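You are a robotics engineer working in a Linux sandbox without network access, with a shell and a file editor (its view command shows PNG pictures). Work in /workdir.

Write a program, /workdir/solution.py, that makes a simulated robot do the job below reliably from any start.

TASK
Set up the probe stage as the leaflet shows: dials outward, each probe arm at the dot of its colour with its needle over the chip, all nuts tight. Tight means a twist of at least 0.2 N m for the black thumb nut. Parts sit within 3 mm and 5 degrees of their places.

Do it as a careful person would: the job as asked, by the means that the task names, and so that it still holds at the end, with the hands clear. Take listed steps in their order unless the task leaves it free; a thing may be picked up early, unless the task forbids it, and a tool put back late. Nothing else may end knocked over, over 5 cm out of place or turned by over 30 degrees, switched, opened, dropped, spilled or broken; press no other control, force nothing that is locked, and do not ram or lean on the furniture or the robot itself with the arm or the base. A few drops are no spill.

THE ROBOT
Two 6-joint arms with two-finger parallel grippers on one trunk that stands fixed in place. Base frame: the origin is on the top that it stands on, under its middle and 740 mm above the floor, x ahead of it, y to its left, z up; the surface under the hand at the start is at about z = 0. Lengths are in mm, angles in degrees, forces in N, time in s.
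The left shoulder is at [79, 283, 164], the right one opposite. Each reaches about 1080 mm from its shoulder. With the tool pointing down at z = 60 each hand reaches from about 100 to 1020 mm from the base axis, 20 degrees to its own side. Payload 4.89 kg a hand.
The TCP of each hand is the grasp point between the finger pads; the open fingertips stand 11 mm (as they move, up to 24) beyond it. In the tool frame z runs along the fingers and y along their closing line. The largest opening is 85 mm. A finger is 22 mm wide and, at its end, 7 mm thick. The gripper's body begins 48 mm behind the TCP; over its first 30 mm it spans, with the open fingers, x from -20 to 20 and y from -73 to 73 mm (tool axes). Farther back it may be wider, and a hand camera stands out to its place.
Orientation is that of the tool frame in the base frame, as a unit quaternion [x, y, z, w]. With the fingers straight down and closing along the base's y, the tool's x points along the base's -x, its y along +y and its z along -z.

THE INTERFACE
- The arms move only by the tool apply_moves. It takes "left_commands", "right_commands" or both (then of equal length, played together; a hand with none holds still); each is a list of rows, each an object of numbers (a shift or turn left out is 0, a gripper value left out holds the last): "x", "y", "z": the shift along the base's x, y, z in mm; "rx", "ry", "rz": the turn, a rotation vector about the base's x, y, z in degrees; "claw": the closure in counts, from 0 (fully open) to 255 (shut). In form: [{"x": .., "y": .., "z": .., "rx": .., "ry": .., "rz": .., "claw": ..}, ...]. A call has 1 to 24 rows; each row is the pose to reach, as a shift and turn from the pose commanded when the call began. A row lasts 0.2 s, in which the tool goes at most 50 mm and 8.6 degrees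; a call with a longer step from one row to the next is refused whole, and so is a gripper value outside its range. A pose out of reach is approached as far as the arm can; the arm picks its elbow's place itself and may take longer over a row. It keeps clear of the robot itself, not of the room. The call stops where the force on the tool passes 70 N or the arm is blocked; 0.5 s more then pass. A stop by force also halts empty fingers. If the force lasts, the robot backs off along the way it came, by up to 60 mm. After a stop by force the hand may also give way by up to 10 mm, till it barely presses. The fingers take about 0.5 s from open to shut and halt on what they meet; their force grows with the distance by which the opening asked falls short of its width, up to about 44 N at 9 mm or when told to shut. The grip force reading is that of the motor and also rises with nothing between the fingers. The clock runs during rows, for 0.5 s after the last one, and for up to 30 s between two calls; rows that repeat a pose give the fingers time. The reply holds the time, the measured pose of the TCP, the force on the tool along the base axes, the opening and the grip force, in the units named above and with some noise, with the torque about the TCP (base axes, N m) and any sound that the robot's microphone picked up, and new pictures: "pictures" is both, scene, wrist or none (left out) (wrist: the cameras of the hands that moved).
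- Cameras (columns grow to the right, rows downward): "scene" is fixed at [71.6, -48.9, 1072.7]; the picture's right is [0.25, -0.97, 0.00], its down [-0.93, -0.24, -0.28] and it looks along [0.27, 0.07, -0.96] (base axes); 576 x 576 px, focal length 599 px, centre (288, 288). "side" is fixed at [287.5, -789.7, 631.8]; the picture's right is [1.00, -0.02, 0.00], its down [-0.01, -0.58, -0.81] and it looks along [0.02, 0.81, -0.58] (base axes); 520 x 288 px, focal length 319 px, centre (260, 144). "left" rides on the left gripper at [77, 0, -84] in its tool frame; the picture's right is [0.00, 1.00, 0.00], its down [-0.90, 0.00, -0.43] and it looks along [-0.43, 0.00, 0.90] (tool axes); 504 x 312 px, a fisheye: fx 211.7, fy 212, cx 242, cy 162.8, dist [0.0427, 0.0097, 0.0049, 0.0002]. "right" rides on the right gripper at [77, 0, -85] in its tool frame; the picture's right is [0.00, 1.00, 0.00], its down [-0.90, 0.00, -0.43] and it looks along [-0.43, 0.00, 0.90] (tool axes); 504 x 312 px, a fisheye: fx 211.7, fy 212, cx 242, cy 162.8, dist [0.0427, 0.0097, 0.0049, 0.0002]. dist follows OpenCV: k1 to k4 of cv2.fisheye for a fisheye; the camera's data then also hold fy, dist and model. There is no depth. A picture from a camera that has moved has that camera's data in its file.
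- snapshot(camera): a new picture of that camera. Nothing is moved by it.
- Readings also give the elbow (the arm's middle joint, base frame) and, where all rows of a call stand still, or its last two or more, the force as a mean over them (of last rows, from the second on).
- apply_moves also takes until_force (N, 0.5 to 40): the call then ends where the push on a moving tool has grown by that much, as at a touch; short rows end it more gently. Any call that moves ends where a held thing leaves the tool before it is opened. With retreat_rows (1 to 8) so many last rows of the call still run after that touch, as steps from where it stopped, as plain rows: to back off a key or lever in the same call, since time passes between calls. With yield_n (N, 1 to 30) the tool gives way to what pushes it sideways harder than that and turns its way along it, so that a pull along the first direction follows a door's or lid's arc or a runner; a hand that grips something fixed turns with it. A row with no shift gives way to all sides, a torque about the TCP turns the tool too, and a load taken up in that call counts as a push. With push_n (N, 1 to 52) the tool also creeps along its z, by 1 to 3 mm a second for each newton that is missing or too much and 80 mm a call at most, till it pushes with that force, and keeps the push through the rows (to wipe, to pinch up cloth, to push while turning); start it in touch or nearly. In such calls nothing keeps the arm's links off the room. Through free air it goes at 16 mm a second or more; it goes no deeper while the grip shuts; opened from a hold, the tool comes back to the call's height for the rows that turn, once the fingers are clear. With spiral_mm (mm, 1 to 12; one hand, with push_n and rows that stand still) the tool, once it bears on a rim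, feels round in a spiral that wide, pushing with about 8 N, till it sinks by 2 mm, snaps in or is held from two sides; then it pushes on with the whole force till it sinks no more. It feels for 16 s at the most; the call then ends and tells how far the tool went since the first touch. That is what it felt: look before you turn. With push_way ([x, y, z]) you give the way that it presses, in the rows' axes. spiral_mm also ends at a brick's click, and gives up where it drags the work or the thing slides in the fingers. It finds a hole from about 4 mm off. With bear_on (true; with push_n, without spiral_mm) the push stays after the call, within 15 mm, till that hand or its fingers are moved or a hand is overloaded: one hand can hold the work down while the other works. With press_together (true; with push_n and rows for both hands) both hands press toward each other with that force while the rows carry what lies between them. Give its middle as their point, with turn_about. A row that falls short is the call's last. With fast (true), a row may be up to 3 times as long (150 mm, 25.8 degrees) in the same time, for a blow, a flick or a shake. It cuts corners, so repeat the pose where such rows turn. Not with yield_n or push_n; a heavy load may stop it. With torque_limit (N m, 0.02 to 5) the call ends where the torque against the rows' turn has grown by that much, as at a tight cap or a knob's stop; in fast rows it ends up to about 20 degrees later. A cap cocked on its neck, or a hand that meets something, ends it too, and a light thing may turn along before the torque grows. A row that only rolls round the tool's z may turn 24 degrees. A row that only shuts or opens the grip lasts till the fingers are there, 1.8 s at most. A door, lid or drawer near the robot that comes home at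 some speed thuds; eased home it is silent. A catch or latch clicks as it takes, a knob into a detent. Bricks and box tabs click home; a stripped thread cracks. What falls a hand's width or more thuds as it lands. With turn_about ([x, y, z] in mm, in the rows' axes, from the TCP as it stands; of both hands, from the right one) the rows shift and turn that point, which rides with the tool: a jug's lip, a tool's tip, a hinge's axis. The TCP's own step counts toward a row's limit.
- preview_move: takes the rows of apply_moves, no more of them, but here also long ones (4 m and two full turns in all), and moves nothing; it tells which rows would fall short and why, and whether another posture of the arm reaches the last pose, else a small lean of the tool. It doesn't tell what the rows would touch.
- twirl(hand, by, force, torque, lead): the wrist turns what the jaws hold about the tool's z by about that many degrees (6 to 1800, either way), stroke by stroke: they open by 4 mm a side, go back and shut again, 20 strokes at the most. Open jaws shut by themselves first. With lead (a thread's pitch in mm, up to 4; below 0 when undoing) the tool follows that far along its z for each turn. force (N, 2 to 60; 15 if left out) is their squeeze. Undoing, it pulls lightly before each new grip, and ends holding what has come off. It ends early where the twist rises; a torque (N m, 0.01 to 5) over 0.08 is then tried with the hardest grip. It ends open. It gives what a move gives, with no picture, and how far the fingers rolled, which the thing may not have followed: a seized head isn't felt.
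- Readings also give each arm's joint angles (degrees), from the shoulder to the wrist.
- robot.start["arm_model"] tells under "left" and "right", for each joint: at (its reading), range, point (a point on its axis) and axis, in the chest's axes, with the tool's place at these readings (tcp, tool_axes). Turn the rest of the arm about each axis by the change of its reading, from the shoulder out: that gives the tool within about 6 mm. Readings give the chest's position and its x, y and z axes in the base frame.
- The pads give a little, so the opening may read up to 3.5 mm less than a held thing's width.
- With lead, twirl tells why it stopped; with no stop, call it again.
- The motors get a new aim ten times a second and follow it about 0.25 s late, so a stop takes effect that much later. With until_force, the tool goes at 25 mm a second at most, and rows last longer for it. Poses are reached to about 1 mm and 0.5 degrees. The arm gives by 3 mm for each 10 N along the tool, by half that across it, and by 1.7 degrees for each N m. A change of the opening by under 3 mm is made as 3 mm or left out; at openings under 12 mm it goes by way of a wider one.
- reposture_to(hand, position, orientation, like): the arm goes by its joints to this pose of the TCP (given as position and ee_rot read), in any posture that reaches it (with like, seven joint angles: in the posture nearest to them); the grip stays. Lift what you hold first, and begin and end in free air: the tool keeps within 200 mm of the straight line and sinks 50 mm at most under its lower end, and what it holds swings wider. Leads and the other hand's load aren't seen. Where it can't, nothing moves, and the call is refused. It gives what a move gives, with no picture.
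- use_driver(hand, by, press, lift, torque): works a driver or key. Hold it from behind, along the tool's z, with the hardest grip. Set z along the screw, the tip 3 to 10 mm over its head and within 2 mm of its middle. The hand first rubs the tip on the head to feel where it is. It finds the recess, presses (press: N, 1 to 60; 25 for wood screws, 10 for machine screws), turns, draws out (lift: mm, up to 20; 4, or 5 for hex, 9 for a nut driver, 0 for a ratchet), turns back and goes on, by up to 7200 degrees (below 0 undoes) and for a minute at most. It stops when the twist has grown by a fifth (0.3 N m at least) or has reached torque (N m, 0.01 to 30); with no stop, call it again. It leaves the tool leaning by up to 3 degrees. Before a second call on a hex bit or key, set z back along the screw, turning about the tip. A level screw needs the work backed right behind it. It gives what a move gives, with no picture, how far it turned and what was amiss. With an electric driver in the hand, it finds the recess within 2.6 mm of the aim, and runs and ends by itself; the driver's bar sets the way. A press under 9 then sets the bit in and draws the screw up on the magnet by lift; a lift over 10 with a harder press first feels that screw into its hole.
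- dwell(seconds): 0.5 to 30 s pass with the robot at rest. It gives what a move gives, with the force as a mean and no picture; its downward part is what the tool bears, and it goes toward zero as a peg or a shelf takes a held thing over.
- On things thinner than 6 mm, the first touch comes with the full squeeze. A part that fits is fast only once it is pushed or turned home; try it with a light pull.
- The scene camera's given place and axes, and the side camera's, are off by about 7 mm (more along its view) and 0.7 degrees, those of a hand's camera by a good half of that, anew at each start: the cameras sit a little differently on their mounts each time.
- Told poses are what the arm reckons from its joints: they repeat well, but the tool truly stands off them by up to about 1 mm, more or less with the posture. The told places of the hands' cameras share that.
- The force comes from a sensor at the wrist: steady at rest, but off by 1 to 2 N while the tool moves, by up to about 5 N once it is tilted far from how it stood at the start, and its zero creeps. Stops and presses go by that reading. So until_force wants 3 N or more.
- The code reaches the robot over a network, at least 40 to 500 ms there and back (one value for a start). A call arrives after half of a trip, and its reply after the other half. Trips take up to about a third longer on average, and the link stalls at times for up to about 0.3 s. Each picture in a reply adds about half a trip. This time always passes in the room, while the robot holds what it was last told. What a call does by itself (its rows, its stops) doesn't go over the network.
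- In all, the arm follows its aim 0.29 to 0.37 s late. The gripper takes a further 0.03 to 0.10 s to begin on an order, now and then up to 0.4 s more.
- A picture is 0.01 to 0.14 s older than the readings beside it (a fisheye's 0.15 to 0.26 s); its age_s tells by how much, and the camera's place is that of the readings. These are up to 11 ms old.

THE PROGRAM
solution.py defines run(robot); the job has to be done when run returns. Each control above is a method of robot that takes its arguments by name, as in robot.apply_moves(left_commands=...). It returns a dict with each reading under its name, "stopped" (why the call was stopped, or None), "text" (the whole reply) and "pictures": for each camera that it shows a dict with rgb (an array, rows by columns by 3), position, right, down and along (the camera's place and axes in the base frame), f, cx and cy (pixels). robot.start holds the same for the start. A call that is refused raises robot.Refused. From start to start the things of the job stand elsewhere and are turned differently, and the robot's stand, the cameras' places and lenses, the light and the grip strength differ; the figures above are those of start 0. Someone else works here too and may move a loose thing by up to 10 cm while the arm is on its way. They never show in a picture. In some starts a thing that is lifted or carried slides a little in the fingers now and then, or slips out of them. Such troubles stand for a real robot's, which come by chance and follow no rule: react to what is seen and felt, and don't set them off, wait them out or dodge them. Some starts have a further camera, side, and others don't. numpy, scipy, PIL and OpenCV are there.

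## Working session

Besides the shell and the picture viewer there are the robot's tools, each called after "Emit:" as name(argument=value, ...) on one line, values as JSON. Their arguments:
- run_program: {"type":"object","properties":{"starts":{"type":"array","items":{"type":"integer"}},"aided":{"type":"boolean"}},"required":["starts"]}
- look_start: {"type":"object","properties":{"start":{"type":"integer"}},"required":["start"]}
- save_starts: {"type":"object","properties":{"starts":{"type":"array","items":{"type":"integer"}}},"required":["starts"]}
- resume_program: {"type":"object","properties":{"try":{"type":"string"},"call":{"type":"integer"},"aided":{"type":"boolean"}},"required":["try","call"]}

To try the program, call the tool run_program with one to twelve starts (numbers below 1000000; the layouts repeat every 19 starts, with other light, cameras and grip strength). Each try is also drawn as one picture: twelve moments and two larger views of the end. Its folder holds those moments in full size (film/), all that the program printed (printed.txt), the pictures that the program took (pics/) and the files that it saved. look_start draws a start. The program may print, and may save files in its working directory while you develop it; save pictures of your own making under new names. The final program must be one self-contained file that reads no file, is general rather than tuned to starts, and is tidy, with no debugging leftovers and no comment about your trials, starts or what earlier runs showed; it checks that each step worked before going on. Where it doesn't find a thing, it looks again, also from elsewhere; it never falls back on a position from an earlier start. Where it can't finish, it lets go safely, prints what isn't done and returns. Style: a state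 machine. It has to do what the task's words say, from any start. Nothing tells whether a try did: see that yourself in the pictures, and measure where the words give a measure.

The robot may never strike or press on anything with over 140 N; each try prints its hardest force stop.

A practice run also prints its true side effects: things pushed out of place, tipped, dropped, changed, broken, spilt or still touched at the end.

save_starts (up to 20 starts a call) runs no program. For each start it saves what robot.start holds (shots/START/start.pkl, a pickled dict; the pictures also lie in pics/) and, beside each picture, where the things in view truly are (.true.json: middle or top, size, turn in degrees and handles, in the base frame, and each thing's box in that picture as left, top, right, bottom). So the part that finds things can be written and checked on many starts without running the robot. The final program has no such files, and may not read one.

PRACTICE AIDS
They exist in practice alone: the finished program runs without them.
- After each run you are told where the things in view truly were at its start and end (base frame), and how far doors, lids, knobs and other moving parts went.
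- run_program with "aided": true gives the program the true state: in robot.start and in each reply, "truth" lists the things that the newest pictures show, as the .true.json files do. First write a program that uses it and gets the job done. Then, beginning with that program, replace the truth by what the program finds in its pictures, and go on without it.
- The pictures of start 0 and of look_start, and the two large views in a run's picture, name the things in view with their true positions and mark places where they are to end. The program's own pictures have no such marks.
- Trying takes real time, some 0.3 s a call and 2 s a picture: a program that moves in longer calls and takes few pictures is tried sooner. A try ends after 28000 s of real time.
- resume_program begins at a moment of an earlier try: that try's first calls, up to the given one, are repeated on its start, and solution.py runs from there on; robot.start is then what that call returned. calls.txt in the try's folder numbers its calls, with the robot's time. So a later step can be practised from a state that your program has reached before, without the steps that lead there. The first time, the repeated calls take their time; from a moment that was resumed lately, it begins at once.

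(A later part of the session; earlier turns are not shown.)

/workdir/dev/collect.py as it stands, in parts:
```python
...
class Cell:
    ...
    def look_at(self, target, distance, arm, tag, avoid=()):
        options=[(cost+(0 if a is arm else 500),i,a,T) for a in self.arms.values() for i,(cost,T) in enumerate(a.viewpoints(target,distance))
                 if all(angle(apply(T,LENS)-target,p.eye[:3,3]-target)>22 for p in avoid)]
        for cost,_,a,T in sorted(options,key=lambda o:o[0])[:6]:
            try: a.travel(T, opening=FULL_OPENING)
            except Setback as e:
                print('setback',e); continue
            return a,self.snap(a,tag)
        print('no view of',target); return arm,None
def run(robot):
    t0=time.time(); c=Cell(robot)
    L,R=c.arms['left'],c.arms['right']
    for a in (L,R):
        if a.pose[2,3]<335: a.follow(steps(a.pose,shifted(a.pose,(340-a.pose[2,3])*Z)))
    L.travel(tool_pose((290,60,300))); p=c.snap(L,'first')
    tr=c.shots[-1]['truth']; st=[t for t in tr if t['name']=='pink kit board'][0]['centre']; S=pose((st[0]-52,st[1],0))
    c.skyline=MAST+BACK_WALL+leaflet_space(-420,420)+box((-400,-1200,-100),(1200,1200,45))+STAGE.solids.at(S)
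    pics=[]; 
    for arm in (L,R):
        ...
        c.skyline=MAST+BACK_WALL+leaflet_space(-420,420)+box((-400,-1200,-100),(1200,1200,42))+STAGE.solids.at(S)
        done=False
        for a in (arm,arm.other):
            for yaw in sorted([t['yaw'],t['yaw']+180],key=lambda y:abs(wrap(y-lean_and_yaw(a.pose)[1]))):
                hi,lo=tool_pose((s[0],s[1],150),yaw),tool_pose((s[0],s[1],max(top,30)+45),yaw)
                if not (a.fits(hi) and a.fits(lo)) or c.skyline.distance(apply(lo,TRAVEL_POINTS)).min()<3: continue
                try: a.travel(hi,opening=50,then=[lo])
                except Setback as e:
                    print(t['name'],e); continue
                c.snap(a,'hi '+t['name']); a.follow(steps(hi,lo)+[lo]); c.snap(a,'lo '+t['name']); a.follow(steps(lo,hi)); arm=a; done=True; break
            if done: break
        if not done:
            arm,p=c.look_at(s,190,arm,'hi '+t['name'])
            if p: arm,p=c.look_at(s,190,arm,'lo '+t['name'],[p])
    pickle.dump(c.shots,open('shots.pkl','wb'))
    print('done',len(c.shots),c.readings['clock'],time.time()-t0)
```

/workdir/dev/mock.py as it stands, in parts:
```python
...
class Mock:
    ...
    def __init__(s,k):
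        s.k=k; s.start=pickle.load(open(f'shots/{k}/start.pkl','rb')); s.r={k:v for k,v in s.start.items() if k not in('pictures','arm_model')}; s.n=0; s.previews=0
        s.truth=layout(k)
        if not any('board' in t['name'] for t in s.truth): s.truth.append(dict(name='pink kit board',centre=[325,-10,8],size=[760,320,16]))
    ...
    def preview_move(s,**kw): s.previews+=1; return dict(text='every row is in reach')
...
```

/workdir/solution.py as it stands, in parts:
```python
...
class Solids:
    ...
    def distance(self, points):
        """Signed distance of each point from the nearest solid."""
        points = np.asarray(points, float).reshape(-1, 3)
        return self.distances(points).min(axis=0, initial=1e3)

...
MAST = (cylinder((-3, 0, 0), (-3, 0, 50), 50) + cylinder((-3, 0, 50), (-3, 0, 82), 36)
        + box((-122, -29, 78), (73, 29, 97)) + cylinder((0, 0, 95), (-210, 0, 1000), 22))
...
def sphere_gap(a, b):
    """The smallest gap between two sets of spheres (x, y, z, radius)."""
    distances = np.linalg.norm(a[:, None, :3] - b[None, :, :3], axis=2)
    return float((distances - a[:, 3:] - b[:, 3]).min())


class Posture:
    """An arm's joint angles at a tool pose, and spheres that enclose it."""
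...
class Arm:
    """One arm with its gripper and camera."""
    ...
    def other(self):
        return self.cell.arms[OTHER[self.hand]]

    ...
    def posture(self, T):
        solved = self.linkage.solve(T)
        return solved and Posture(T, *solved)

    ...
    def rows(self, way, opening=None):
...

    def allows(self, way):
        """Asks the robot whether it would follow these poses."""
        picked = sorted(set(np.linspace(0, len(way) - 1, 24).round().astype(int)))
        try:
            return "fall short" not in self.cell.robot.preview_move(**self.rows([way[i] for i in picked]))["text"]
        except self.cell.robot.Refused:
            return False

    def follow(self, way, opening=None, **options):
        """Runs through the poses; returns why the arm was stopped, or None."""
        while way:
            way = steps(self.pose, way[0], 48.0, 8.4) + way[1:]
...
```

Emit:
run_program(starts=[8,6,7], aided=true)

```text
start 8: the program ran to its end; ended at 376 s after 521 calls; force stops 0; side effects: none; picture: runs/007_start8/film.png
truly, at the start (base frame, mm): brass chuck middle [405.0, 321.0, 16.0], turned -175.0 degrees; chip carrier middle [378.0, -346.0, 16.0], turned 119.0 degrees; probe positioner middle [26.0, 236.0, 17.0], turned 72.0 degrees; red probe arm middle [260.0, -242.0, 25.0], turned 99.0 degrees; probe positioner middle [198.0, -415.0, 14.0], turned 1.0 degrees; blue probe arm middle [127.0, 199.0, 6.0], turned 110.0 degrees; probe positioner middle [316.0, 359.0, 25.0], turned -170.0 degrees; yellow probe arm middle [160.0, -288.0, 10.0], turned 173.0 degrees; probe positioner middle [333.0, -229.0, 25.0], turned 101.0 degrees; green probe arm middle [255.0, 228.0, 21.0], turned -87.0 degrees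; black thumb nut middle [198.0, -346.0, 15.0], turned -160.0 degrees; black thumb nut middle [250.0, 344.0, 15.0], turned 55.0 degrees; black thumb nut middle [294.0, -379.0, 15.0], turned -159.0 degrees; black thumb nut middle [158.0, 327.0, 12.0], turned 160.0 degrees; probe stage leaflet middle [599.0, 71.0, 133.0], turned -88.0 degrees
truly, at the end (base frame, mm): brass chuck middle [405.0, 321.0, 16.0], turned -175.0 degrees; chip carrier middle [378.0, -346.0, 16.0], turned 119.0 degrees; probe positioner middle [26.0, 236.0, 17.0], turned 72.0 degrees; red probe arm middle [260.0, -242.0, 25.0], turned 99.0 degrees; probe positioner middle [198.0, -415.0, 14.0], turned 1.0 degrees; blue probe arm middle [127.0, 199.0, 6.0], turned 110.0 degrees; probe positioner middle [316.0, 359.0, 25.0], turned -170.0 degrees; yellow probe arm middle [160.0, -288.0, 10.0], turned 173.0 degrees; probe positioner middle [333.0, -229.0, 25.0], turned 101.0 degrees; green probe arm middle [255.0, 228.0, 21.0], turned -87.0 degrees; black thumb nut middle [198.0, -346.0, 15.0], turned -160.0 degrees; black thumb nut middle [250.0, 344.0, 15.0], turned 55.0 degrees; black thumb nut middle [294.0, -379.0, 15.0], turned -159.0 degrees; black thumb nut middle [158.0, 327.0, 12.0], turned 160.0 degrees; probe stage middle [273.0, -10.0, 44.0], turned -90.0 degrees; pink kit board middle [325.0, -10.0, 8.0], turned -90.0 degrees
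left pictures 10 33.6 27.725207805633545
setback no free way for the right hand
right pictures 20 88.5 68.72786259651184
14 things 8 close-ups
probe positioner no free way for the left hand
probe positioner no free way for the left hand
setback no free way for the right hand
setback no free way for the right hand
setback no free way for the right hand
setback no free way for the right hand
setback no free way for the right hand
black thumb nut no free way for the right hand
black thumb nut no free way for the right hand
setback no free way for the left hand
setback no free way for the left hand
setback no free way for the left hand
setback no free way for the left hand
setback no free way for the left hand
done 37 375.9 265.5195517539978

start 6: the program ran to its end; ended at 207 s after 201 calls; force stops 0; side effects: none; picture: runs/007_start6/film.png
truly, at the start (base frame, mm): brass chuck middle [420.0, 312.0, 16.0], turned 102.0 degrees; chip carrier middle [401.0, -248.0, 16.0], turned 81.0 degrees; probe positioner middle [79.0, 96.0, 17.0], turned -143.0 degrees; red probe arm middle [250.0, -123.0, 21.0], turned -90.0 degrees; probe positioner middle [314.0, -124.0, 25.0], turned 87.0 degrees; blue probe arm middle [170.0, 360.0, 15.0], turned 179.0 degrees; probe positioner middle [145.0, 301.0, 21.0], turned 118.0 degrees; yellow probe arm middle [197.0, -123.0, 21.0], turned -90.0 degrees; probe positioner middle [306.0, -197.0, 25.0], turned -90.0 degrees; green probe arm middle [287.0, 330.0, 14.0], turned -1.0 degrees; black thumb nut middle [72.0, -238.0, 7.0], turned 97.0 degrees; black thumb nut middle [322.0, 466.0, 15.0], turned 145.0 degrees; black thumb nut middle [245.0, -244.0, 15.0], turned 75.0 degrees; black thumb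 nut middle [184.0, 460.0, 15.0], turned -165.0 degrees; probe stage leaflet middle [592.0, 93.0, 133.0], turned -90.0 degrees; pink kit board middle [325.0, 90.0, 8.0], turned -90.0 degrees
truly, at the end (base frame, mm): brass chuck middle [420.0, 312.0, 16.0], turned 102.0 degrees; chip carrier middle [401.0, -248.0, 16.0], turned 81.0 degrees; probe positioner middle [79.0, 96.0, 17.0], turned -143.0 degrees; red probe arm middle [250.0, -123.0, 21.0], turned -90.0 degrees; probe positioner middle [314.0, -124.0, 25.0], turned 87.0 degrees; blue probe arm middle [170.0, 360.0, 15.0], turned 179.0 degrees; probe positioner middle [94.0, 278.0, 17.0], turned 116.0 degrees; yellow probe arm middle [197.0, -123.0, 21.0], turned -90.0 degrees; probe positioner middle [306.0, -197.0, 25.0], turned -90.0 degrees; green probe arm middle [287.0, 330.0, 14.0], turned -1.0 degrees; black thumb nut middle [72.0, -238.0, 7.0], turned 97.0 degrees; black thumb nut middle [322.0, 466.0, 15.0], turned 145.0 degrees; black thumb nut middle [245.0, -244.0, 15.0], turned 75.0 degrees; black thumb nut middle [184.0, 460.0, 15.0], turned -165.0 degrees
setback no free way for the left hand
left pictures 11 77.7 53.62803244590759
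right pictures 21 112.6 79.94143748283386
14 things 6 close-ups
probe positioner no free way for the right hand
blue probe arm no free way for the right hand
blue probe arm no free way for the right hand
setback no free way for the right hand
setback no free way for the right hand
setback no free way for the right hand
setback no free way for the right hand
setback no free way for the right hand
setback no free way for the right hand
no view of [170. 360.  15.]
done 32 206.4 142.8395435810089

start 7: the program ran to its end; ended at 147 s after 134 calls; force stops 0; side effects: none; picture: runs/007_start7/film.png
truly, at the start (base frame, mm): brass chuck middle [436.0, 161.0, 16.0], turned 98.0 degrees; chip carrier middle [355.0, -431.0, 16.0], turned -167.0 degrees; probe positioner middle [74.0, -124.0, 17.0], turned 151.0 degrees; red probe arm middle [302.0, -310.0, 14.0], turned -48.0 degrees; probe positioner middle [227.0, -474.0, 25.0], turned -11.0 degrees; blue probe arm middle [92.0, 143.0, 6.0], turned 32.0 degrees; probe positioner middle [99.0, -47.0, 17.0], turned 37.0 degrees; yellow probe arm middle [201.0, -275.0, 14.0], turned -166.0 degrees; probe positioner middle [306.0, -396.0, 25.0], turned -90.0 degrees; green probe arm middle [250.0, 103.0, 21.0], turned 90.0 degrees; black thumb nut middle [157.0, -471.0, 10.0], turned -71.0 degrees; black thumb nut middle [256.0, 244.0, 15.0], turned -173.0 degrees; black thumb nut middle [257.0, -384.0, 15.0], turned -173.0 degrees; black thumb nut middle [173.0, 256.0, 15.0], turned -148.0 degrees; probe stage leaflet middle [590.0, -110.0, 133.0], turned -90.0 degrees; pink kit board middle [325.0, -110.0, 8.0], turned -90.0 degrees
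truly, at the end (base frame, mm): brass chuck middle [436.0, 161.0, 16.0], turned 98.0 degrees; chip carrier middle [355.0, -431.0, 16.0], turned -167.0 degrees; probe positioner middle [74.0, -124.0, 17.0], turned 151.0 degrees; red probe arm middle [302.0, -310.0, 14.0], turned -48.0 degrees; probe positioner middle [227.0, -474.0, 25.0], turned -11.0 degrees; blue probe arm middle [92.0, 143.0, 6.0], turned 32.0 degrees; probe positioner middle [99.0, -47.0, 17.0], turned 37.0 degrees; yellow probe arm middle [201.0, -275.0, 14.0], turned -166.0 degrees; probe positioner middle [306.0, -396.0, 25.0], turned -90.0 degrees; green probe arm middle [250.0, 103.0, 21.0], turned 90.0 degrees; black thumb nut middle [157.0, -471.0, 10.0], turned -71.0 degrees; black thumb nut middle [256.0, 244.0, 15.0], turned -173.0 degrees; black thumb nut middle [257.0, -384.0, 15.0], turned -173.0 degrees; black thumb nut middle [173.0, 256.0, 15.0], turned -148.0 degrees; probe stage middle [273.0, -110.0, 44.0], turned -90.0 degrees; pink kit board middle [325.0, -110.0, 8.0], turned -90.0 degrees
left pictures 10 38.0 29.733931303024292
right pictures 20 77.9 59.382307052612305
14 things 3 close-ups
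black thumb nut no free way for the right hand
done 27 146.7 115.18150568008423
```

```bash
cd /workdir; ls runs
```

```text
002_start0
003_start1
004_start1
005_start1
006_start1
007_start6
007_start7
007_start8
```

```bash
cd /workdir; ls runs/007_start8; head -c 5000 runs/007_start8/calls.txt; echo; cut -c1-60 runs/007_start8/calls.txt | awk '{print $3,$4}' | sort | uniq -c | sort -rn | head
```

```text
calls.txt
film
film.png
pics
printed.txt
shots.pkl
solution.py
1 0.9 s apply_moves
2 1.9 s apply_moves
3 2.0 s preview_move
4 4.5 s apply_moves
5 4.5 s snapshot
6 4.7 s preview_move
7 9.3 s apply_moves
8 9.4 s snapshot
9 9.5 s preview_move
10 13.0 s apply_moves
11 13.0 s snapshot
12 13.1 s preview_move
13 16.6 s apply_moves
14 16.7 s snapshot
15 16.8 s preview_move
16 18.6 s apply_moves
17 18.7 s snapshot
18 18.9 s preview_move
19 20.6 s apply_moves
20 20.6 s snapshot
21 20.8 s preview_move
22 23.7 s apply_moves
23 23.7 s snapshot
24 23.9 s preview_move
25 25.8 s apply_moves
26 25.8 s snapshot
27 26.0 s preview_move
28 29.3 s apply_moves
29 29.3 s snapshot
30 29.5 s preview_move
31 31.2 s apply_moves
32 31.2 s snapshot
33 31.4 s preview_move
34 33.6 s apply_moves
35 33.7 s snapshot
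36 33.8 s preview_move
37 38.5 s apply_moves
38 38.5 s snapshot
39 38.7 s preview_move
40 42.1 s apply_moves
41 42.2 s snapshot
42 42.3 s preview_move
43 45.8 s apply_moves
44 45.9 s snapshot
45 46.0 s preview_move
46 48.0 s apply_moves
47 48.1 s snapshot
48 48.3 s preview_move
49 50.3 s apply_moves
50 50.4 s snapshot
51 50.6 s preview_move
52 52.4 s apply_moves
53 52.5 s snapshot
54 52.7 s preview_move
55 56.0 s apply_moves
56 56.0 s snapshot
57 56.2 s preview_move
58 58.0 s apply_moves
59 58.1 s snapshot
60 58.3 s preview_move
61 58.3 s preview_move
62 60.8 s apply_moves
63 60.9 s preview_move
64 60.9 s preview_move
65 62.4 s apply_moves
66 62.5 s preview_move
67 62.5 s preview_move
68 64.2 s apply_moves
69 64.3 s preview_move
70 64.3 s preview_move
71 66.1 s apply_moves
72 66.2 s preview_move
73 66.3 s preview_move
74 68.8 s apply_moves
75 68.8 s preview_move
76 68.9 s preview_move
77 70.6 s apply_moves
78 70.7 s preview_move
79 70.7 s preview_move
80 72.2 s apply_moves
81 72.2 s preview_move
82 72.3 s preview_move
83 72.4 s preview_move
84 74.2 s apply_moves
85 74.3 s preview_move
86 74.3 s preview_move
87 76.9 s apply_moves
88 76.9 s preview_move
89 77.0 s preview_move
90 78.7 s apply_moves
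91 78.7 s preview_move
92 78.8 s preview_move
93 80.7 s apply_moves
94 80.7 s preview_move
95 80.8 s preview_move
96 82.4 s apply_moves
97 82.5 s preview_move
98 82.5 s preview_move
99 85.8 s apply_moves
100 85.9 s snapshot
101 86.0 s preview_move
102 88.5 s apply_moves
103 88.5 s snapshot
104 88.7 s preview_move
105 89.5 s apply_moves
106 89.6 s preview_move
107 90.5 s apply_moves
108 90.6 s preview_move
109 90.6 s preview_move
110 90.7 s preview_move
111 92.3 s apply_moves
112 92.3 s preview_move
113 92.4 s preview_move
114 94.9 s apply_moves
115 95.0 s preview_move
116 95.0 s preview_move
117 96.7 s apply_moves
118 96.8 s preview_move
119 96.8 s preview_move
120 98.5 s apply_moves
121 98.6 s preview_move
122 98.6 s preview_move
123 100.5 s apply_moves
124 100.6 s preview_move
125 100.6 s preview_move
126 105.1 s apply_moves
127 105.2 s preview_move
128 105.2 s preview_move
129 105.3 s preview_move
130 107.8 s apply_moves
131 107.9 s preview_move
132 108.0 s preview_move
133 109.7 s apply_moves
134 109.7 s preview_move
135 109.8 s preview_move
136 111.5 s apply_moves
137 111.5 s preview_move
138 111.6 s preview_move
139 113.3 s apply_moves
140 113.3 s preview_move
141 113.4 s preview_move
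142 115.7 s apply_moves
143 115.8 s preview_move
144 115.8 s preview_move
145 115.9 s preview_move
146 116.0 s preview_move
147 117.5 s apply_moves
148 117.5 s preview_move
149 117.6 s preview_move
150 119.2 s apply_moves
151 119.3 s preview_move
152 119.4 s preview_move
153 121.9 s apply_moves
154 122.0 s preview_move
155 122.0 s preview_move
156 123.7 s apply_moves
157 123.8 s preview_move
158 123.8 s preview_move
159 126.5 s apply_moves
160 126.5 s preview_move
161 126.6 s preview_move
162 127.5 s apply_moves
163 127.5 s preview_move
164 127.6 s preview_move
165 127.7 s preview_move
166 129.5 s apply_moves
167 129.6 s preview_move
168 129.7 s preview_move
169 131.3 s apply_moves
170 131.4 s preview_move
171 131.4 s preview_move
172 133.1 s apply_moves
173 133.2 s preview_move
174 133.2 s preview_move
175 134.9 s apply_moves
176 135.0 s preview_move
177 135.1 s preview_move
178 136.5 s apply_moves
179 136.6 s preview_move
180 136.7 s preview_move
181 136.7 s preview_move
182 136.8 s preview_move
183 138.4 s apply_moves
184 138.5 s preview_move
185 138.6 s preview_move
186 141.1 s apply_moves
187 141.1 s preview_move
188 141.2 s preview_move
189 142.9 s apply_moves
190 142.9 s preview_move
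191 143.0 s preview_move
192 144.7 s apply_moves
193 144.7 s preview_move
194 144.8 s preview_move
195 146.6 s apply_moves
196 146.7 s preview_move
197 146.8 s preview_move
198 147.6 s apply_moves
199 147.7 s preview_move
200 147.8 s preview_move
201 147.8 s preview_move
202 149.6 s apply_moves
203 149.7 s preview_move
204 149.8 s preview_move
205 152.3 s apply_moves
206 152.3 s preview_move
207 152.4 s preview_move
208 154.1 s apply_moves
209 154.2 s preview_move
210 154.2 s preview_move
211 156.7 s apply_moves
212 156.8 s preview_move
213 156.9 s preview_move
214 158.3 s apply_moves
215 158.4 s preview_move
216 158.5 s previe
    312 s preview_move
    172 s apply_moves
     37 s snapshot
```

View /workdir/runs/007_start8/film.png

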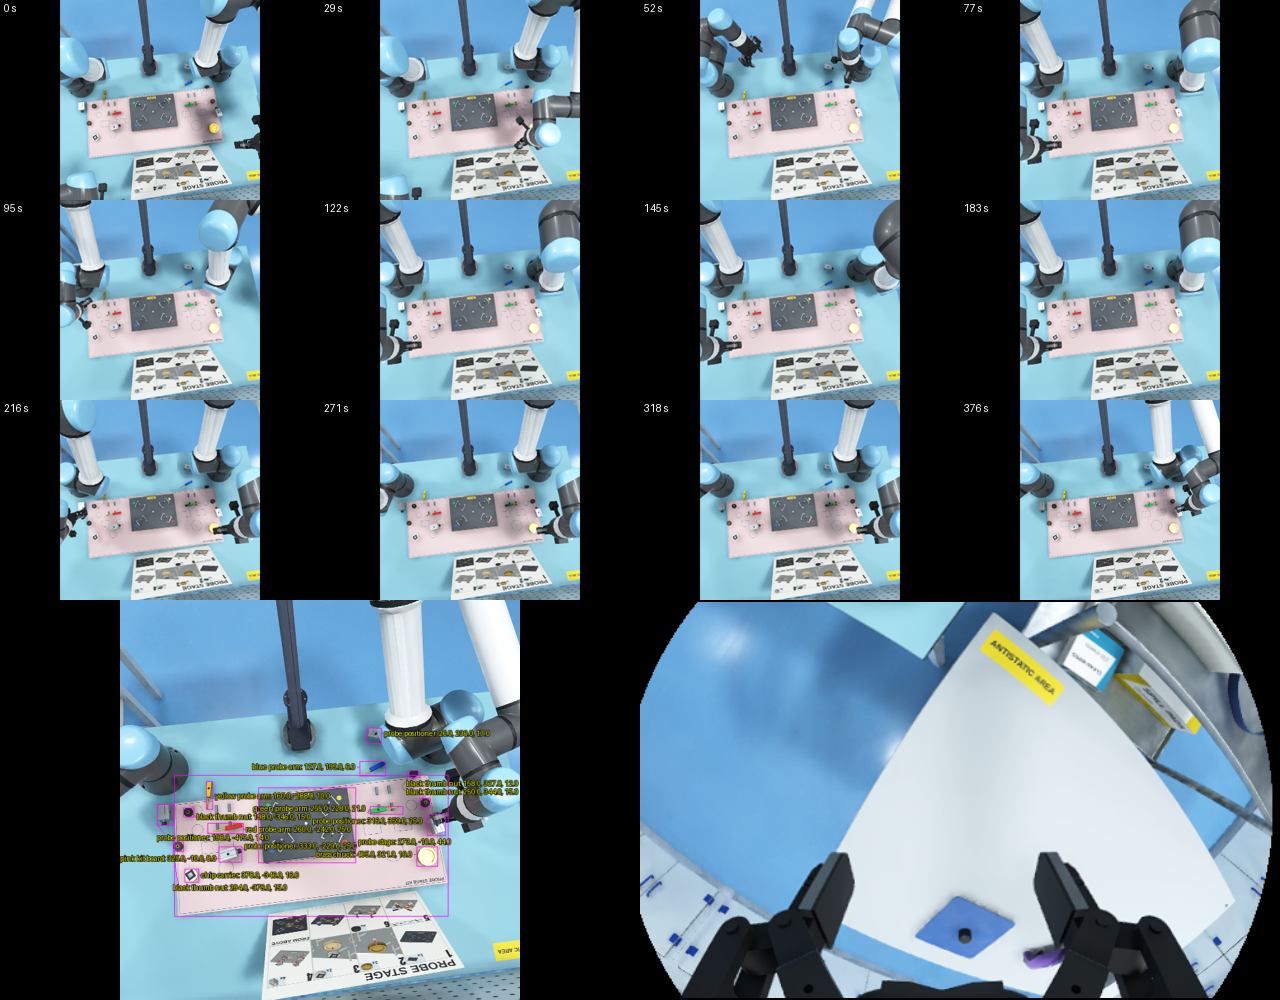

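```bash
cd /workdir; python3 - <<'E'
s=open('dev/collect.py').read()
s=s.replace("def run(robot):\n    t0=time.time(); c=Cell(robot)","""LOG=[]
def allows(self, way):
    picked = sorted(set(np.linspace(0, len(way) - 1, 24).round().astype(int)))
    try: t=self.cell.robot.preview_move(**self.rows([way[i] for i in picked]))["text"]
    except self.cell.robot.Refused as e: t='fall short REFUSED '+str(e)
    LOG.append(dict(hand=self.hand,start=self.pose,other=self.other.pose,way=[way[i] for i in picked],text=t,opening=self.opening))
    return "fall short" not in t
Arm.allows=allows
Arm.PARK_FACINGS=(25,60,100)
def run(robot):
    t0=time.time(); c=Cell(robot)""")
s=s.replace("    pickle.dump(c.shots,","    pickle.dump(LOG,open('log.pkl','wb')); pickle.dump(c.shots,")
s=s.replace("print('setback',e); continue","continue").replace("print(t['name'],e); continue","continue")
open('dev/collect.py','w').write(s)
E
cat dev/src/[0-5]*.py dev/collect.py > solution.py
```

```text
(no output)
```

Emit:
run_program(starts=[0,2,3,5,9,10,12,18], aided=true)

```text
start 0: the program crashed; ended at 6 s after 5 calls; force stops 0; side effects: none; picture: runs/008_start0/film.png
truly, at the start (base frame, mm): brass chuck middle [409.0, 230.0, 16.0], turned -142.0 degrees; chip carrier middle [462.0, -235.0, 16.0], turned 3.0 degrees; probe positioner middle [190.0, 347.0, 25.0], turned -89.0 degrees; red probe arm middle [250.0, -223.0, 21.0], turned -90.0 degrees; probe positioner middle [340.0, -362.0, 25.0], turned 34.0 degrees; blue probe arm middle [94.0, 165.0, 6.0], turned 64.0 degrees; probe positioner middle [335.0, 358.0, 25.0], turned 89.0 degrees; yellow probe arm middle [172.0, -238.0, 14.0], turned 76.0 degrees; probe positioner middle [104.0, -144.0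, 17.0], turned -121.0 degrees; green probe arm middle [225.0, 221.0, 14.0], turned -93.0 degrees; black thumb nut middle [89.0, -244.0, 7.0], turned -162.0 degrees; black thumb nut middle [288.0, 291.0, 15.0], turned 13.0 degrees; black thumb nut middle [226.0, -328.0, 15.0], turned 93.0 degrees; black thumb nut middle [64.0, 287.0, 7.0], turned 88.0 degrees; probe stage leaflet middle [603.0, -9.0, 133.0], turned -88.0 degrees; pink kit board middle [325.0, -10.0, 8.0], turned -90.0 degrees
truly, at the end (base frame, mm): brass chuck middle [409.0, 230.0, 16.0], turned -142.0 degrees; chip carrier middle [462.0, -235.0, 16.0], turned 3.0 degrees; probe positioner middle [190.0, 347.0, 25.0], turned -89.0 degrees; red probe arm middle [250.0, -223.0, 21.0], turned -90.0 degrees; probe positioner middle [340.0, -362.0, 25.0], turned 34.0 degrees; blue probe arm middle [94.0, 165.0, 6.0], turned 64.0 degrees; probe positioner middle [335.0, 358.0, 25.0], turned 89.0 degrees; yellow probe arm middle [172.0, -238.0, 14.0], turned 76.0 degrees; probe positioner middle [104.0, -144.0, 17.0], turned -121.0 degrees; green probe arm middle [225.0, 221.0, 14.0], turned -93.0 degrees; black thumb nut middle [89.0, -244.0, 7.0], turned -162.0 degrees; black thumb nut middle [288.0, 291.0, 15.0], turned 13.0 degrees; black thumb nut middle [226.0, -328.0, 15.0], turned 93.0 degrees; black thumb nut middle [64.0, 287.0, 7.0], turned 88.0 degrees; probe stage middle [273.0, -10.0, 44.0], turned -90.0 degrees; probe stage leaflet middle [603.0, -9.0, 133.0], turned -88.0 degrees
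Traceback (most recent call last):
  File "solution.py", line 869, in run
    tr=c.shots[-1]['truth']; st=[t for t in tr if t['name']=='pink kit board'][0]['centre']; S=pose((st[0]-52,st[1],0))
                                ~~~~~~~~~~~~~~~~~~~~~~~~~~~~~~~~~~~~~~~~~~~~~~^^^
IndexError: list index out of range

start 2: the program ran to its end; ended at 143 s after 130 calls; force stops 0; side effects: none; picture: runs/008_start2/film.png
truly, at the start (base frame, mm): brass chuck middle [467.0, 253.0, 16.0], turned -93.0 degrees; chip carrier middle [380.0, -313.0, 16.0], turned 82.0 degrees; probe positioner middle [29.0, 96.0, 17.0], turned -23.0 degrees; red probe arm middle [310.0, -202.0, 14.0], turned 76.0 degrees; probe positioner middle [296.0, -396.0, 24.0], turned 113.0 degrees; blue probe arm middle [197.0, 203.0, 21.0], turned 90.0 degrees; probe positioner middle [316.0, 178.0, 25.0], turned -120.0 degrees; yellow probe arm middle [206.0, -207.0, 15.0], turned 67.0 degrees; probe positioner middle [4.0, -121.0, 17.0], turned -136.0 degrees; green probe arm middle [231.0, 190.0, 14.0], turned 109.0 degrees; black thumb nut middle [199.0, -288.0, 15.0], turned -118.0 degrees; black thumb nut middle [251.0, 305.0, 15.0], turned -90.0 degrees; black thumb nut middle [288.0, -285.0, 15.0], turned -66.0 degrees; black thumb nut middle [71.0, 176.0, 7.0], turned 41.0 degrees; probe stage leaflet middle [590.0, -10.0, 133.0], turned -90.0 degrees; pink kit board middle [325.0, -10.0, 8.0], turned -90.0 degrees
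truly, at the end (base frame, mm): brass chuck middle [467.0, 253.0, 16.0], turned -93.0 degrees; chip carrier middle [380.0, -313.0, 16.0], turned 82.0 degrees; probe positioner middle [29.0, 96.0, 17.0], turned -23.0 degrees; red probe arm middle [310.0, -202.0, 14.0], turned 76.0 degrees; probe positioner middle [296.0, -396.0, 24.0], turned 113.0 degrees; blue probe arm middle [197.0, 203.0, 21.0], turned 90.0 degrees; probe positioner middle [316.0, 178.0, 25.0], turned -120.0 degrees; yellow probe arm middle [206.0, -207.0, 15.0], turned 67.0 degrees; probe positioner middle [4.0, -121.0, 17.0], turned -136.0 degrees; green probe arm middle [231.0, 190.0, 14.0], turned 109.0 degrees; black thumb nut middle [199.0, -288.0, 15.0], turned -118.0 degrees; black thumb nut middle [251.0, 305.0, 15.0], turned -90.0 degrees; black thumb nut middle [288.0, -285.0, 15.0], turned -66.0 degrees; black thumb nut middle [71.0, 176.0, 7.0], turned 41.0 degrees; probe stage middle [273.0, -10.0, 44.0], turned -90.0 degrees; pink kit board middle [325.0, -10.0, 8.0], turned -90.0 degrees
left pictures 11 44.9 30.808480739593506
right pictures 21 99.6 65.10040926933289
14 things 4 close-ups
done 30 142.7 95.1321542263031

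start 3: the program ran to its end; ended at 133 s after 138 calls; force stops 0; side effects: none; picture: runs/008_start3/film.png
truly, at the start (base frame, mm): brass chuck middle [426.0, 285.0, 16.0], turned -165.0 degrees; chip carrier middle [441.0, -303.0, 16.0], turned -118.0 degrees; probe positioner middle [270.0, 389.0, 21.0], turned -11.0 degrees; red probe arm middle [231.0, -203.0, 18.0], turned -147.0 degrees; probe positioner middle [144.0, -314.0, 17.0], turned 73.0 degrees; blue probe arm middle [143.0, 247.0, 10.0], turned 157.0 degrees; probe positioner middle [336.0, 312.0, 25.0], turned -146.0 degrees; yellow probe arm middle [92.0, -176.0, 6.0], turned -37.0 degrees; probe positioner middle [319.0, -383.0, 25.0], turned -105.0 degrees; green probe arm middle [250.0, 203.0, 21.0], turned 90.0 degrees; black thumb nut middle [193.0, -361.0, 15.0], turned -73.0 degrees; black thumb nut middle [239.0, 283.0, 15.0], turned 90.0 degrees; black thumb nut middle [251.0, -325.0, 15.0], turned -90.0 degrees; black thumb nut middle [28.0, 213.0, 7.0], turned -79.0 degrees; probe stage leaflet middle [603.0, -17.0, 133.0], turned -92.0 degrees
truly, at the end (base frame, mm): brass chuck middle [426.0, 285.0, 16.0], turned -165.0 degrees; chip carrier middle [441.0, -303.0, 16.0], turned -118.0 degrees; probe positioner middle [270.0, 389.0, 21.0], turned -11.0 degrees; red probe arm middle [231.0, -203.0, 18.0], turned -147.0 degrees; probe positioner middle [144.0, -314.0, 17.0], turned 73.0 degrees; blue probe arm middle [143.0, 247.0, 10.0], turned 157.0 degrees; probe positioner middle [336.0, 312.0, 25.0], turned -146.0 degrees; yellow probe arm middle [92.0, -176.0, 6.0], turned -37.0 degrees; probe positioner middle [319.0, -383.0, 25.0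], turned -105.0 degrees; green probe arm middle [250.0, 203.0, 21.0], turned 90.0 degrees; black thumb nut middle [193.0, -361.0, 15.0], turned -73.0 degrees; black thumb nut middle [239.0, 283.0, 15.0], turned 90.0 degrees; black thumb nut middle [251.0, -325.0, 15.0], turned -90.0 degrees; black thumb nut middle [28.0, 213.0, 7.0], turned -79.0 degrees; probe stage middle [273.0, -10.0, 44.0], turned -90.0 degrees; pink kit board middle [325.0, -10.0, 8.0], turned -90.0 degrees
left pictures 11 37.8 27.973951816558838
right pictures 21 82.9 57.65388870239258
14 things 7 close-ups
done 36 133.2 93.90258574485779

start 5: the program crashed; ended at 5 s after 4 calls; force stops 0; side effects: none; picture: runs/008_start5/film.png
truly, at the start (base frame, mm): brass chuck middle [344.0, 220.0, 16.0], turned 25.0 degrees; chip carrier middle [424.0, -332.0, 16.0], turned -168.0 degrees; probe positioner middle [74.0, -58.0, 17.0], turned 9.0 degrees; red probe arm middle [250.0, -223.0, 21.0], turned -90.0 degrees; probe positioner middle [83.0, -142.0, 17.0], turned 69.0 degrees; blue probe arm middle [130.0, 252.0, 10.0], turned -10.0 degrees; probe positioner middle [23.0, 274.0, 17.0], turned 145.0 degrees; yellow probe arm middle [174.0, -221.0, 21.0], turned -18.0 degrees; probe positioner middle [315.0, -192.0, 25.0], turned 149.0 degrees; green probe arm middle [250.0, 203.0, 21.0], turned 90.0 degrees; black thumb nut middle [79.0, -305.0, 7.0], turned 41.0 degrees; black thumb nut middle [332.0, 368.0, 15.0], turned -120.0 degrees; black thumb nut middle [264.0, -356.0, 15.0], turned -6.0 degrees; black thumb nut middle [194.0, 305.0, 15.0], turned -90.0 degrees; probe stage leaflet middle [612.0, -45.0, 133.0], turned -90.0 degrees; pink kit board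 middle [325.0, -10.0, 8.0], turned -90.0 degrees
truly, at the end (base frame, mm): brass chuck middle [344.0, 220.0, 16.0], turned 25.0 degrees; chip carrier middle [424.0, -332.0, 16.0], turned -168.0 degrees; probe positioner middle [74.0, -58.0, 17.0], turned 9.0 degrees; red probe arm middle [250.0, -223.0, 21.0], turned -90.0 degrees; probe positioner middle [83.0, -142.0, 17.0], turned 69.0 degrees; blue probe arm middle [130.0, 252.0, 10.0], turned -10.0 degrees; probe positioner middle [23.0, 274.0, 17.0], turned 145.0 degrees; yellow probe arm middle [174.0, -221.0, 21.0], turned -18.0 degrees; probe positioner middle [315.0, -192.0, 25.0], turned 149.0 degrees; green probe arm middle [250.0, 203.0, 21.0], turned 90.0 degrees; black thumb nut middle [79.0, -305.0, 7.0], turned 41.0 degrees; black thumb nut middle [332.0, 368.0, 15.0], turned -120.0 degrees; black thumb nut middle [264.0, -356.0, 15.0], turned -6.0 degrees; black thumb nut middle [194.0, 305.0, 15.0], turned -90.0 degrees; probe stage middle [273.0, -10.0, 44.0], turned -90.0 degrees; probe stage leaflet middle [612.0, -45.0, 133.0], turned -90.0 degrees
Traceback (most recent call last):
  File "solution.py", line 869, in run
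    tr=c.shots[-1]['truth']; st=[t for t in tr if t['name']=='pink kit board'][0]['centre']; S=pose((st[0]-52,st[1],0))
                                ~~~~~~~~~~~~~~~~~~~~~~~~~~~~~~~~~~~~~~~~~~~~~~^^^
IndexError: list index out of range

start 9: the program crashed; ended at 6 s after 5 calls; force stops 0; side effects: none; picture: runs/008_start9/film.png
truly, at the start (base frame, mm): brass chuck middle [429.0, 313.0, 16.0], turned -114.0 degrees; chip carrier middle [398.0, -283.0, 16.0], turned 123.0 degrees; probe positioner middle [327.0, 346.0, 25.0], turned 134.0 degrees; red probe arm middle [269.0, -216.0, 14.0], turned -90.0 degrees; probe positioner middle [107.0, 16.0, 17.0], turned -124.0 degrees; blue probe arm middle [128.0, 199.0, 6.0], turned -115.0 degrees; probe positioner middle [235.0, 361.0, 25.0], turned -27.0 degrees; yellow probe arm middle [176.0, -253.0, 14.0], turned 103.0 degrees; probe positioner middle [282.0, -326.0, 25.0], turned 97.0 degrees; green probe arm middle [250.0, 203.0, 21.0], turned 90.0 degrees; black thumb nut middle [166.0, -374.0, 15.0], turned 101.0 degrees; black thumb nut middle [284.0, 264.0, 15.0], turned 80.0 degrees; black thumb nut middle [333.0, -373.0, 15.0], turned -16.0 degrees; black thumb nut middle [158.0, 331.0, 11.0], turned 64.0 degrees; probe stage leaflet middle [610.0, -15.0, 133.0], turned -91.0 degrees; pink kit board middle [325.0, -10.0, 8.0], turned -90.0 degrees
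truly, at the end (base frame, mm): brass chuck middle [429.0, 313.0, 16.0], turned -114.0 degrees; chip carrier middle [398.0, -283.0, 16.0], turned 123.0 degrees; probe positioner middle [327.0, 346.0, 25.0], turned 134.0 degrees; red probe arm middle [269.0, -216.0, 14.0], turned -90.0 degrees; probe positioner middle [107.0, 16.0, 17.0], turned -124.0 degrees; blue probe arm middle [128.0, 199.0, 6.0], turned -115.0 degrees; probe positioner middle [235.0, 361.0, 25.0], turned -27.0 degrees; yellow probe arm middle [176.0, -253.0, 14.0], turned 103.0 degrees; probe positioner middle [282.0, -326.0, 25.0], turned 97.0 degrees; green probe arm middle [250.0, 203.0, 21.0], turned 90.0 degrees; black thumb nut middle [166.0, -374.0, 15.0], turned 101.0 degrees; black thumb nut middle [284.0, 264.0, 15.0], turned 80.0 degrees; black thumb nut middle [333.0, -373.0, 15.0], turned -16.0 degrees; black thumb nut middle [158.0, 331.0, 11.0], turned 64.0 degrees; probe stage leaflet middle [610.0, -15.0, 133.0], turned -91.0 degrees; probe stage middle [273.0, -10.0, 44.0], turned -90.0 degrees
Traceback (most recent call last):
  File "solution.py", line 869, in run
    tr=c.shots[-1]['truth']; st=[t for t in tr if t['name']=='pink kit board'][0]['centre']; S=pose((st[0]-52,st[1],0))
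                                ~~~~~~~~~~~~~~~~~~~~~~~~~~~~~~~~~~~~~~~~~~~~~~^^^
IndexError: list index out of range

start 10: the program ran to its end; ended at 170 s after 189 calls; force stops 0; side effects: none; picture: runs/008_start10/film.png
truly, at the start (base frame, mm): brass chuck middle [372.0, 308.0, 16.0], turned 1.0 degrees; chip carrier middle [420.0, -323.0, 16.0], turned 126.0 degrees; probe positioner middle [73.0, 92.0, 17.0], turned -78.0 degrees; red probe arm middle [265.0, -281.0, 14.0], turned 179.0 degrees; probe positioner middle [86.0, -85.0, 17.0], turned 180.0 degrees; blue probe arm middle [150.0, 192.0, 10.0], turned 56.0 degrees; probe positioner middle [285.0, 316.0, 25.0], turned 45.0 degrees; yellow probe arm middle [130.0, -207.0, 6.0], turned -122.0 degrees; probe positioner middle [311.0, -350.0, 25.0], turned 21.0 degrees; green probe arm middle [250.0, 222.0, 25.0], turned -94.0 degrees; black thumb nut middle [210.0, -354.0, 15.0], turned 8.0 degrees; black thumb nut middle [180.0, 376.0, 12.0], turned 139.0 degrees; black thumb nut middle [251.0, -325.0, 15.0], turned -90.0 degrees; black thumb nut middle [69.0, 173.0, 7.0], turned 144.0 degrees; probe stage leaflet middle [600.0, 8.0, 133.0], turned -89.0 degrees; pink kit board middle [325.0, -10.0, 8.0], turned -90.0 degrees
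truly, at the end (base frame, mm): brass chuck middle [372.0, 308.0, 16.0], turned 1.0 degrees; chip carrier middle [420.0, -323.0, 16.0], turned 126.0 degrees; probe positioner middle [73.0, 92.0, 17.0], turned -78.0 degrees; red probe arm middle [265.0, -281.0, 14.0], turned 179.0 degrees; probe positioner middle [86.0, -85.0, 17.0], turned 180.0 degrees; blue probe arm middle [150.0, 192.0, 10.0], turned 56.0 degrees; probe positioner middle [285.0, 316.0, 25.0], turned 45.0 degrees; yellow probe arm middle [130.0, -207.0, 6.0], turned -122.0 degrees; probe positioner middle [311.0, -350.0, 25.0], turned 21.0 degrees; green probe arm middle [250.0, 222.0, 25.0], turned -94.0 degrees; black thumb nut middle [210.0, -354.0, 15.0], turned 8.0 degrees; black thumb nut middle [180.0, 376.0, 12.0], turned 139.0 degrees; black thumb nut middle [251.0, -325.0, 15.0], turned -90.0 degrees; black thumb nut middle [69.0, 173.0, 7.0], turned 144.0 degrees; probe stage middle [273.0, -10.0, 44.0], turned -90.0 degrees; pink kit board middle [325.0, -10.0, 8.0], turned -90.0 degrees
left pictures 11 38.0 26.897367238998413
right pictures 21 83.5 56.38618493080139
14 things 7 close-ups
done 36 169.4 115.49846601486206

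start 12: the program ran to its end; ended at 158 s after 187 calls; force stops 0; side effects: none; picture: runs/008_start12/film.png
truly, at the start (base frame, mm): brass chuck middle [452.0, 258.0, 16.0], turned -122.0 degrees; chip carrier middle [389.0, -336.0, 16.0], turned 1.0 degrees; probe positioner middle [109.0, -66.0, 17.0], turned -5.0 degrees; red probe arm middle [249.0, -269.0, 17.0], turned -90.0 degrees; probe positioner middle [107.0, -184.0, 17.0], turned -173.0 degrees; blue probe arm middle [158.0, 198.0, 8.0], turned 103.0 degrees; probe positioner middle [328.0, 344.0, 25.0], turned -78.0 degrees; yellow probe arm middle [197.0, -223.0, 21.0], turned -90.0 degrees; probe positioner middle [19.0, -158.0, 17.0], turned -163.0 degrees; green probe arm middle [300.0, 204.0, 14.0], turned -37.0 degrees; black thumb nut middle [168.0, -362.0, 15.0], turned -179.0 degrees; black thumb nut middle [213.0, 354.0, 15.0], turned 152.0 degrees; black thumb nut middle [252.0, -399.0, 9.0], turned 94.0 degrees; black thumb nut middle [155.0, 341.0, 9.0], turned 4.0 degrees; probe stage leaflet middle [625.0, 47.0, 133.0], turned -89.0 degrees; pink kit board middle [325.0, -10.0, 8.0], turned -90.0 degrees
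truly, at the end (base frame, mm): brass chuck middle [452.0, 258.0, 16.0], turned -122.0 degrees; chip carrier middle [389.0, -336.0, 16.0], turned 1.0 degrees; probe positioner middle [109.0, -66.0, 17.0], turned -5.0 degrees; red probe arm middle [249.0, -269.0, 17.0], turned -90.0 degrees; probe positioner middle [107.0, -184.0, 17.0], turned -173.0 degrees; blue probe arm middle [158.0, 198.0, 8.0], turned 103.0 degrees; probe positioner middle [328.0, 344.0, 25.0], turned -78.0 degrees; yellow probe arm middle [197.0, -223.0, 21.0], turned -90.0 degrees; probe positioner middle [19.0, -158.0, 17.0], turned -163.0 degrees; green probe arm middle [300.0, 204.0, 14.0], turned -37.0 degrees; black thumb nut middle [168.0, -362.0, 15.0], turned -179.0 degrees; black thumb nut middle [213.0, 354.0, 15.0], turned 152.0 degrees; black thumb nut middle [252.0, -399.0, 9.0], turned 94.0 degrees; black thumb nut middle [155.0, 341.0, 9.0], turned 4.0 degrees
left pictures 11 35.5 25.57157564163208
right pictures 21 78.4 54.83518385887146
14 things 9 close-ups
no view of [155. 341.   9.]
no view of [213. 354.  15.]
done 36 158.1 113.66143798828125

start 18: the program ran to its end; ended at 130 s after 133 calls; force stops 0; side effects: none; picture: runs/008_start18/film.png
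truly, at the start (base frame, mm): brass chuck middle [377.0, 230.0, 16.0], turned -90.0 degrees; chip carrier middle [408.0, -324.0, 16.0], turned 31.0 degrees; probe positioner middle [104.0, 30.0, 17.0], turned -178.0 degrees; red probe arm middle [250.0, -223.0, 21.0], turned -90.0 degrees; probe positioner middle [110.0, -64.0, 17.0], turned 48.0 degrees; blue probe arm middle [80.0, 222.0, 6.0], turned 2.0 degrees; probe positioner middle [209.0, 335.0, 25.0], turned 91.0 degrees; yellow probe arm middle [197.0, -223.0, 21.0], turned -90.0 degrees; probe positioner middle [324.0, -340.0, 25.0], turned -121.0 degrees; green probe arm middle [266.0, 203.0, 14.0], turned -88.0 degrees; black thumb nut middle [155.0, -271.0, 9.0], turned 20.0 degrees; black thumb nut middle [257.0, 333.0, 15.0], turned -136.0 degrees; black thumb nut middle [244.0, -399.0, 9.0], turned 156.0 degrees; black thumb nut middle [104.0, 320.0, 7.0], turned 85.0 degrees; probe stage leaflet middle [599.0, -29.0, 133.0], turned -90.0 degrees
truly, at the end (base frame, mm): brass chuck middle [377.0, 230.0, 16.0], turned -90.0 degrees; chip carrier middle [408.0, -324.0, 16.0], turned 31.0 degrees; probe positioner middle [104.0, 30.0, 17.0], turned -178.0 degrees; red probe arm middle [250.0, -223.0, 21.0], turned -90.0 degrees; probe positioner middle [110.0, -64.0, 17.0], turned 48.0 degrees; blue probe arm middle [80.0, 222.0, 6.0], turned 2.0 degrees; probe positioner middle [209.0, 335.0, 25.0], turned 91.0 degrees; yellow probe arm middle [197.0, -223.0, 21.0], turned -90.0 degrees; probe positioner middle [324.0, -340.0, 25.0], turned -121.0 degrees; green probe arm middle [266.0, 203.0, 14.0], turned -88.0 degrees; black thumb nut middle [155.0, -271.0, 9.0], turned 20.0 degrees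; black thumb nut middle [257.0, 333.0, 15.0], turned -136.0 degrees; black thumb nut middle [244.0, -399.0, 9.0], turned 156.0 degrees; black thumb nut middle [104.0, 320.0, 7.0], turned 85.0 degrees; probe stage middle [273.0, -10.0, 44.0], turned -90.0 degrees; pink kit board middle [325.0, -10.0, 8.0], turned -90.0 degrees
left pictures 11 39.1 28.11845898628235
right pictures 21 85.5 59.14472937583923
14 things 5 close-ups
done 32 129.4 92.34745478630066
```

```bash
cd /workdir; cat > dev/t9.py <<'E'
import pickle,glob,re,collections
exec(open('solution.py').read())
import types
for f in sorted(glob.glob('runs/008_*/log.pkl')):
    k=int(f.split('start')[1].split('/')[0]); st=pickle.load(open(f'shots/{k}/start.pkl','rb'))
    c=Cell(types.SimpleNamespace(start=st)); seen=set()
    for l in pickle.load(open(f,'rb')):
        if 'fall short' not in l['text']: continue
        a=c.arms[l['hand']]; m=re.search(r'row (\d+)',l['text']); i=int(m.group(1))-1 if m else -1
        key=tuple(l['way'][-1][:3,3].round())
        if key in seen: continue
        seen.add(key)
        T=l['way'][i]; p=a.posture(T); o=a.other.posture(l['other'])
        print(k,l['hand'][0],f"{i+1}/{len(l['way'])}",T[:3,3].round(),p.joints.round(),'other %.0f self %.0f mast %.0f'%(sphere_gap(p.spheres,o.spheres),sphere_gap(p.spheres[Posture.FOREARM:],p.links[:Posture.TRUNK]),(MAST.distance(p.spheres[:,:3])-p.spheres[:,3]).min()),re.sub(r'.*?\(row','(',l['text'])[:110])
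E
python3 dev/t9.py
```

```text
10 r 8/8 [ 145. -329.  208.] [ 23. -64. 142.  81. 110.  82.] other 413 self 36 mast 192 ( 8: the arm would meet the robot's body; short by 17.0 mm and 4.0 degrees; no clear posture reaches the last 
10 r 16/24 [ 364. -333.  168.] [ -6. -21. 132. 107.  94. -45.] other 365 self 172 mast 170 ( 16: joint 6 at its end (1 is at the shoulder); short by 5.0 mm and 142.0 degrees; another posture of the arm
10 r 18/24 [321. 147. 190.] [  53.   19.   91.  110.   90. -117.] other 148 self 280 mast 167 ( 18: joint 6 at its end (1 is at the shoulder); short by 11.0 mm and 66.0 degrees; another posture of the arm
10 l 11/14 [208. 360. 122.] [-12. -45. 148.  92. 101. 116.] other 373 self 29 mast 151 ( 11: the arm would meet the robot's body; short by 6.0 mm and 5.0 degrees; no clear posture reaches the last 
12 r 8/8 [ 145. -329.  208.] [ 23. -64. 142.  81. 110.  82.] other 413 self 36 mast 192 ( 8: the arm would meet the robot's body; short by 17.0 mm and 4.0 degrees; no clear posture reaches the last 
12 r 16/24 [ 152. -210.  150.] [ 30. -45. 146. 101.  90. -70.] other 385 self 73 mast 181 ( 16: joint 6 at its end (1 is at the shoulder); short by 4.0 mm and 114.0 degrees; another posture of the arm
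18 r 8/8 [ 145. -329.  208.] [ 23. -64. 142.  81. 110.  82.] other 412 self 36 mast 193 ( 8: the arm would meet the robot's body; short by 17.0 mm and 4.0 degrees; no clear posture reaches the last 
18 l 19/24 [ 280. -252.  181.] [  61.   31.   75.  106.   90. -104.] other 68 self 280 mast 119 ( 19: joint 6 at its end (1 is at the shoulder); short by 15.0 mm and 81.0 degrees; another posture of the arm
2 r 8/8 [ 145. -329.  208.] [ 23. -64. 142.  81. 110.  82.] other 413 self 36 mast 193 ( 8: the arm would meet the robot's body; short by 17.0 mm and 4.0 degrees; no clear posture reaches the last 
2 r 15/24 [ 168. -161.  150.] [ 39. -31. 141. 110.  90. -83.] other 342 self 131 mast 149 ( 15: joint 6 at its end (1 is at the shoulder); short by 8.0 mm and 99.0 degrees; another posture of the arm 
3 r 8/8 [ 145. -329.  208.] [ 23. -64. 142.  81. 110.  82.] other 413 self 36 mast 193 ( 8: the arm would meet the robot's body; short by 18.0 mm and 4.0 degrees; no clear posture reaches the last 
```

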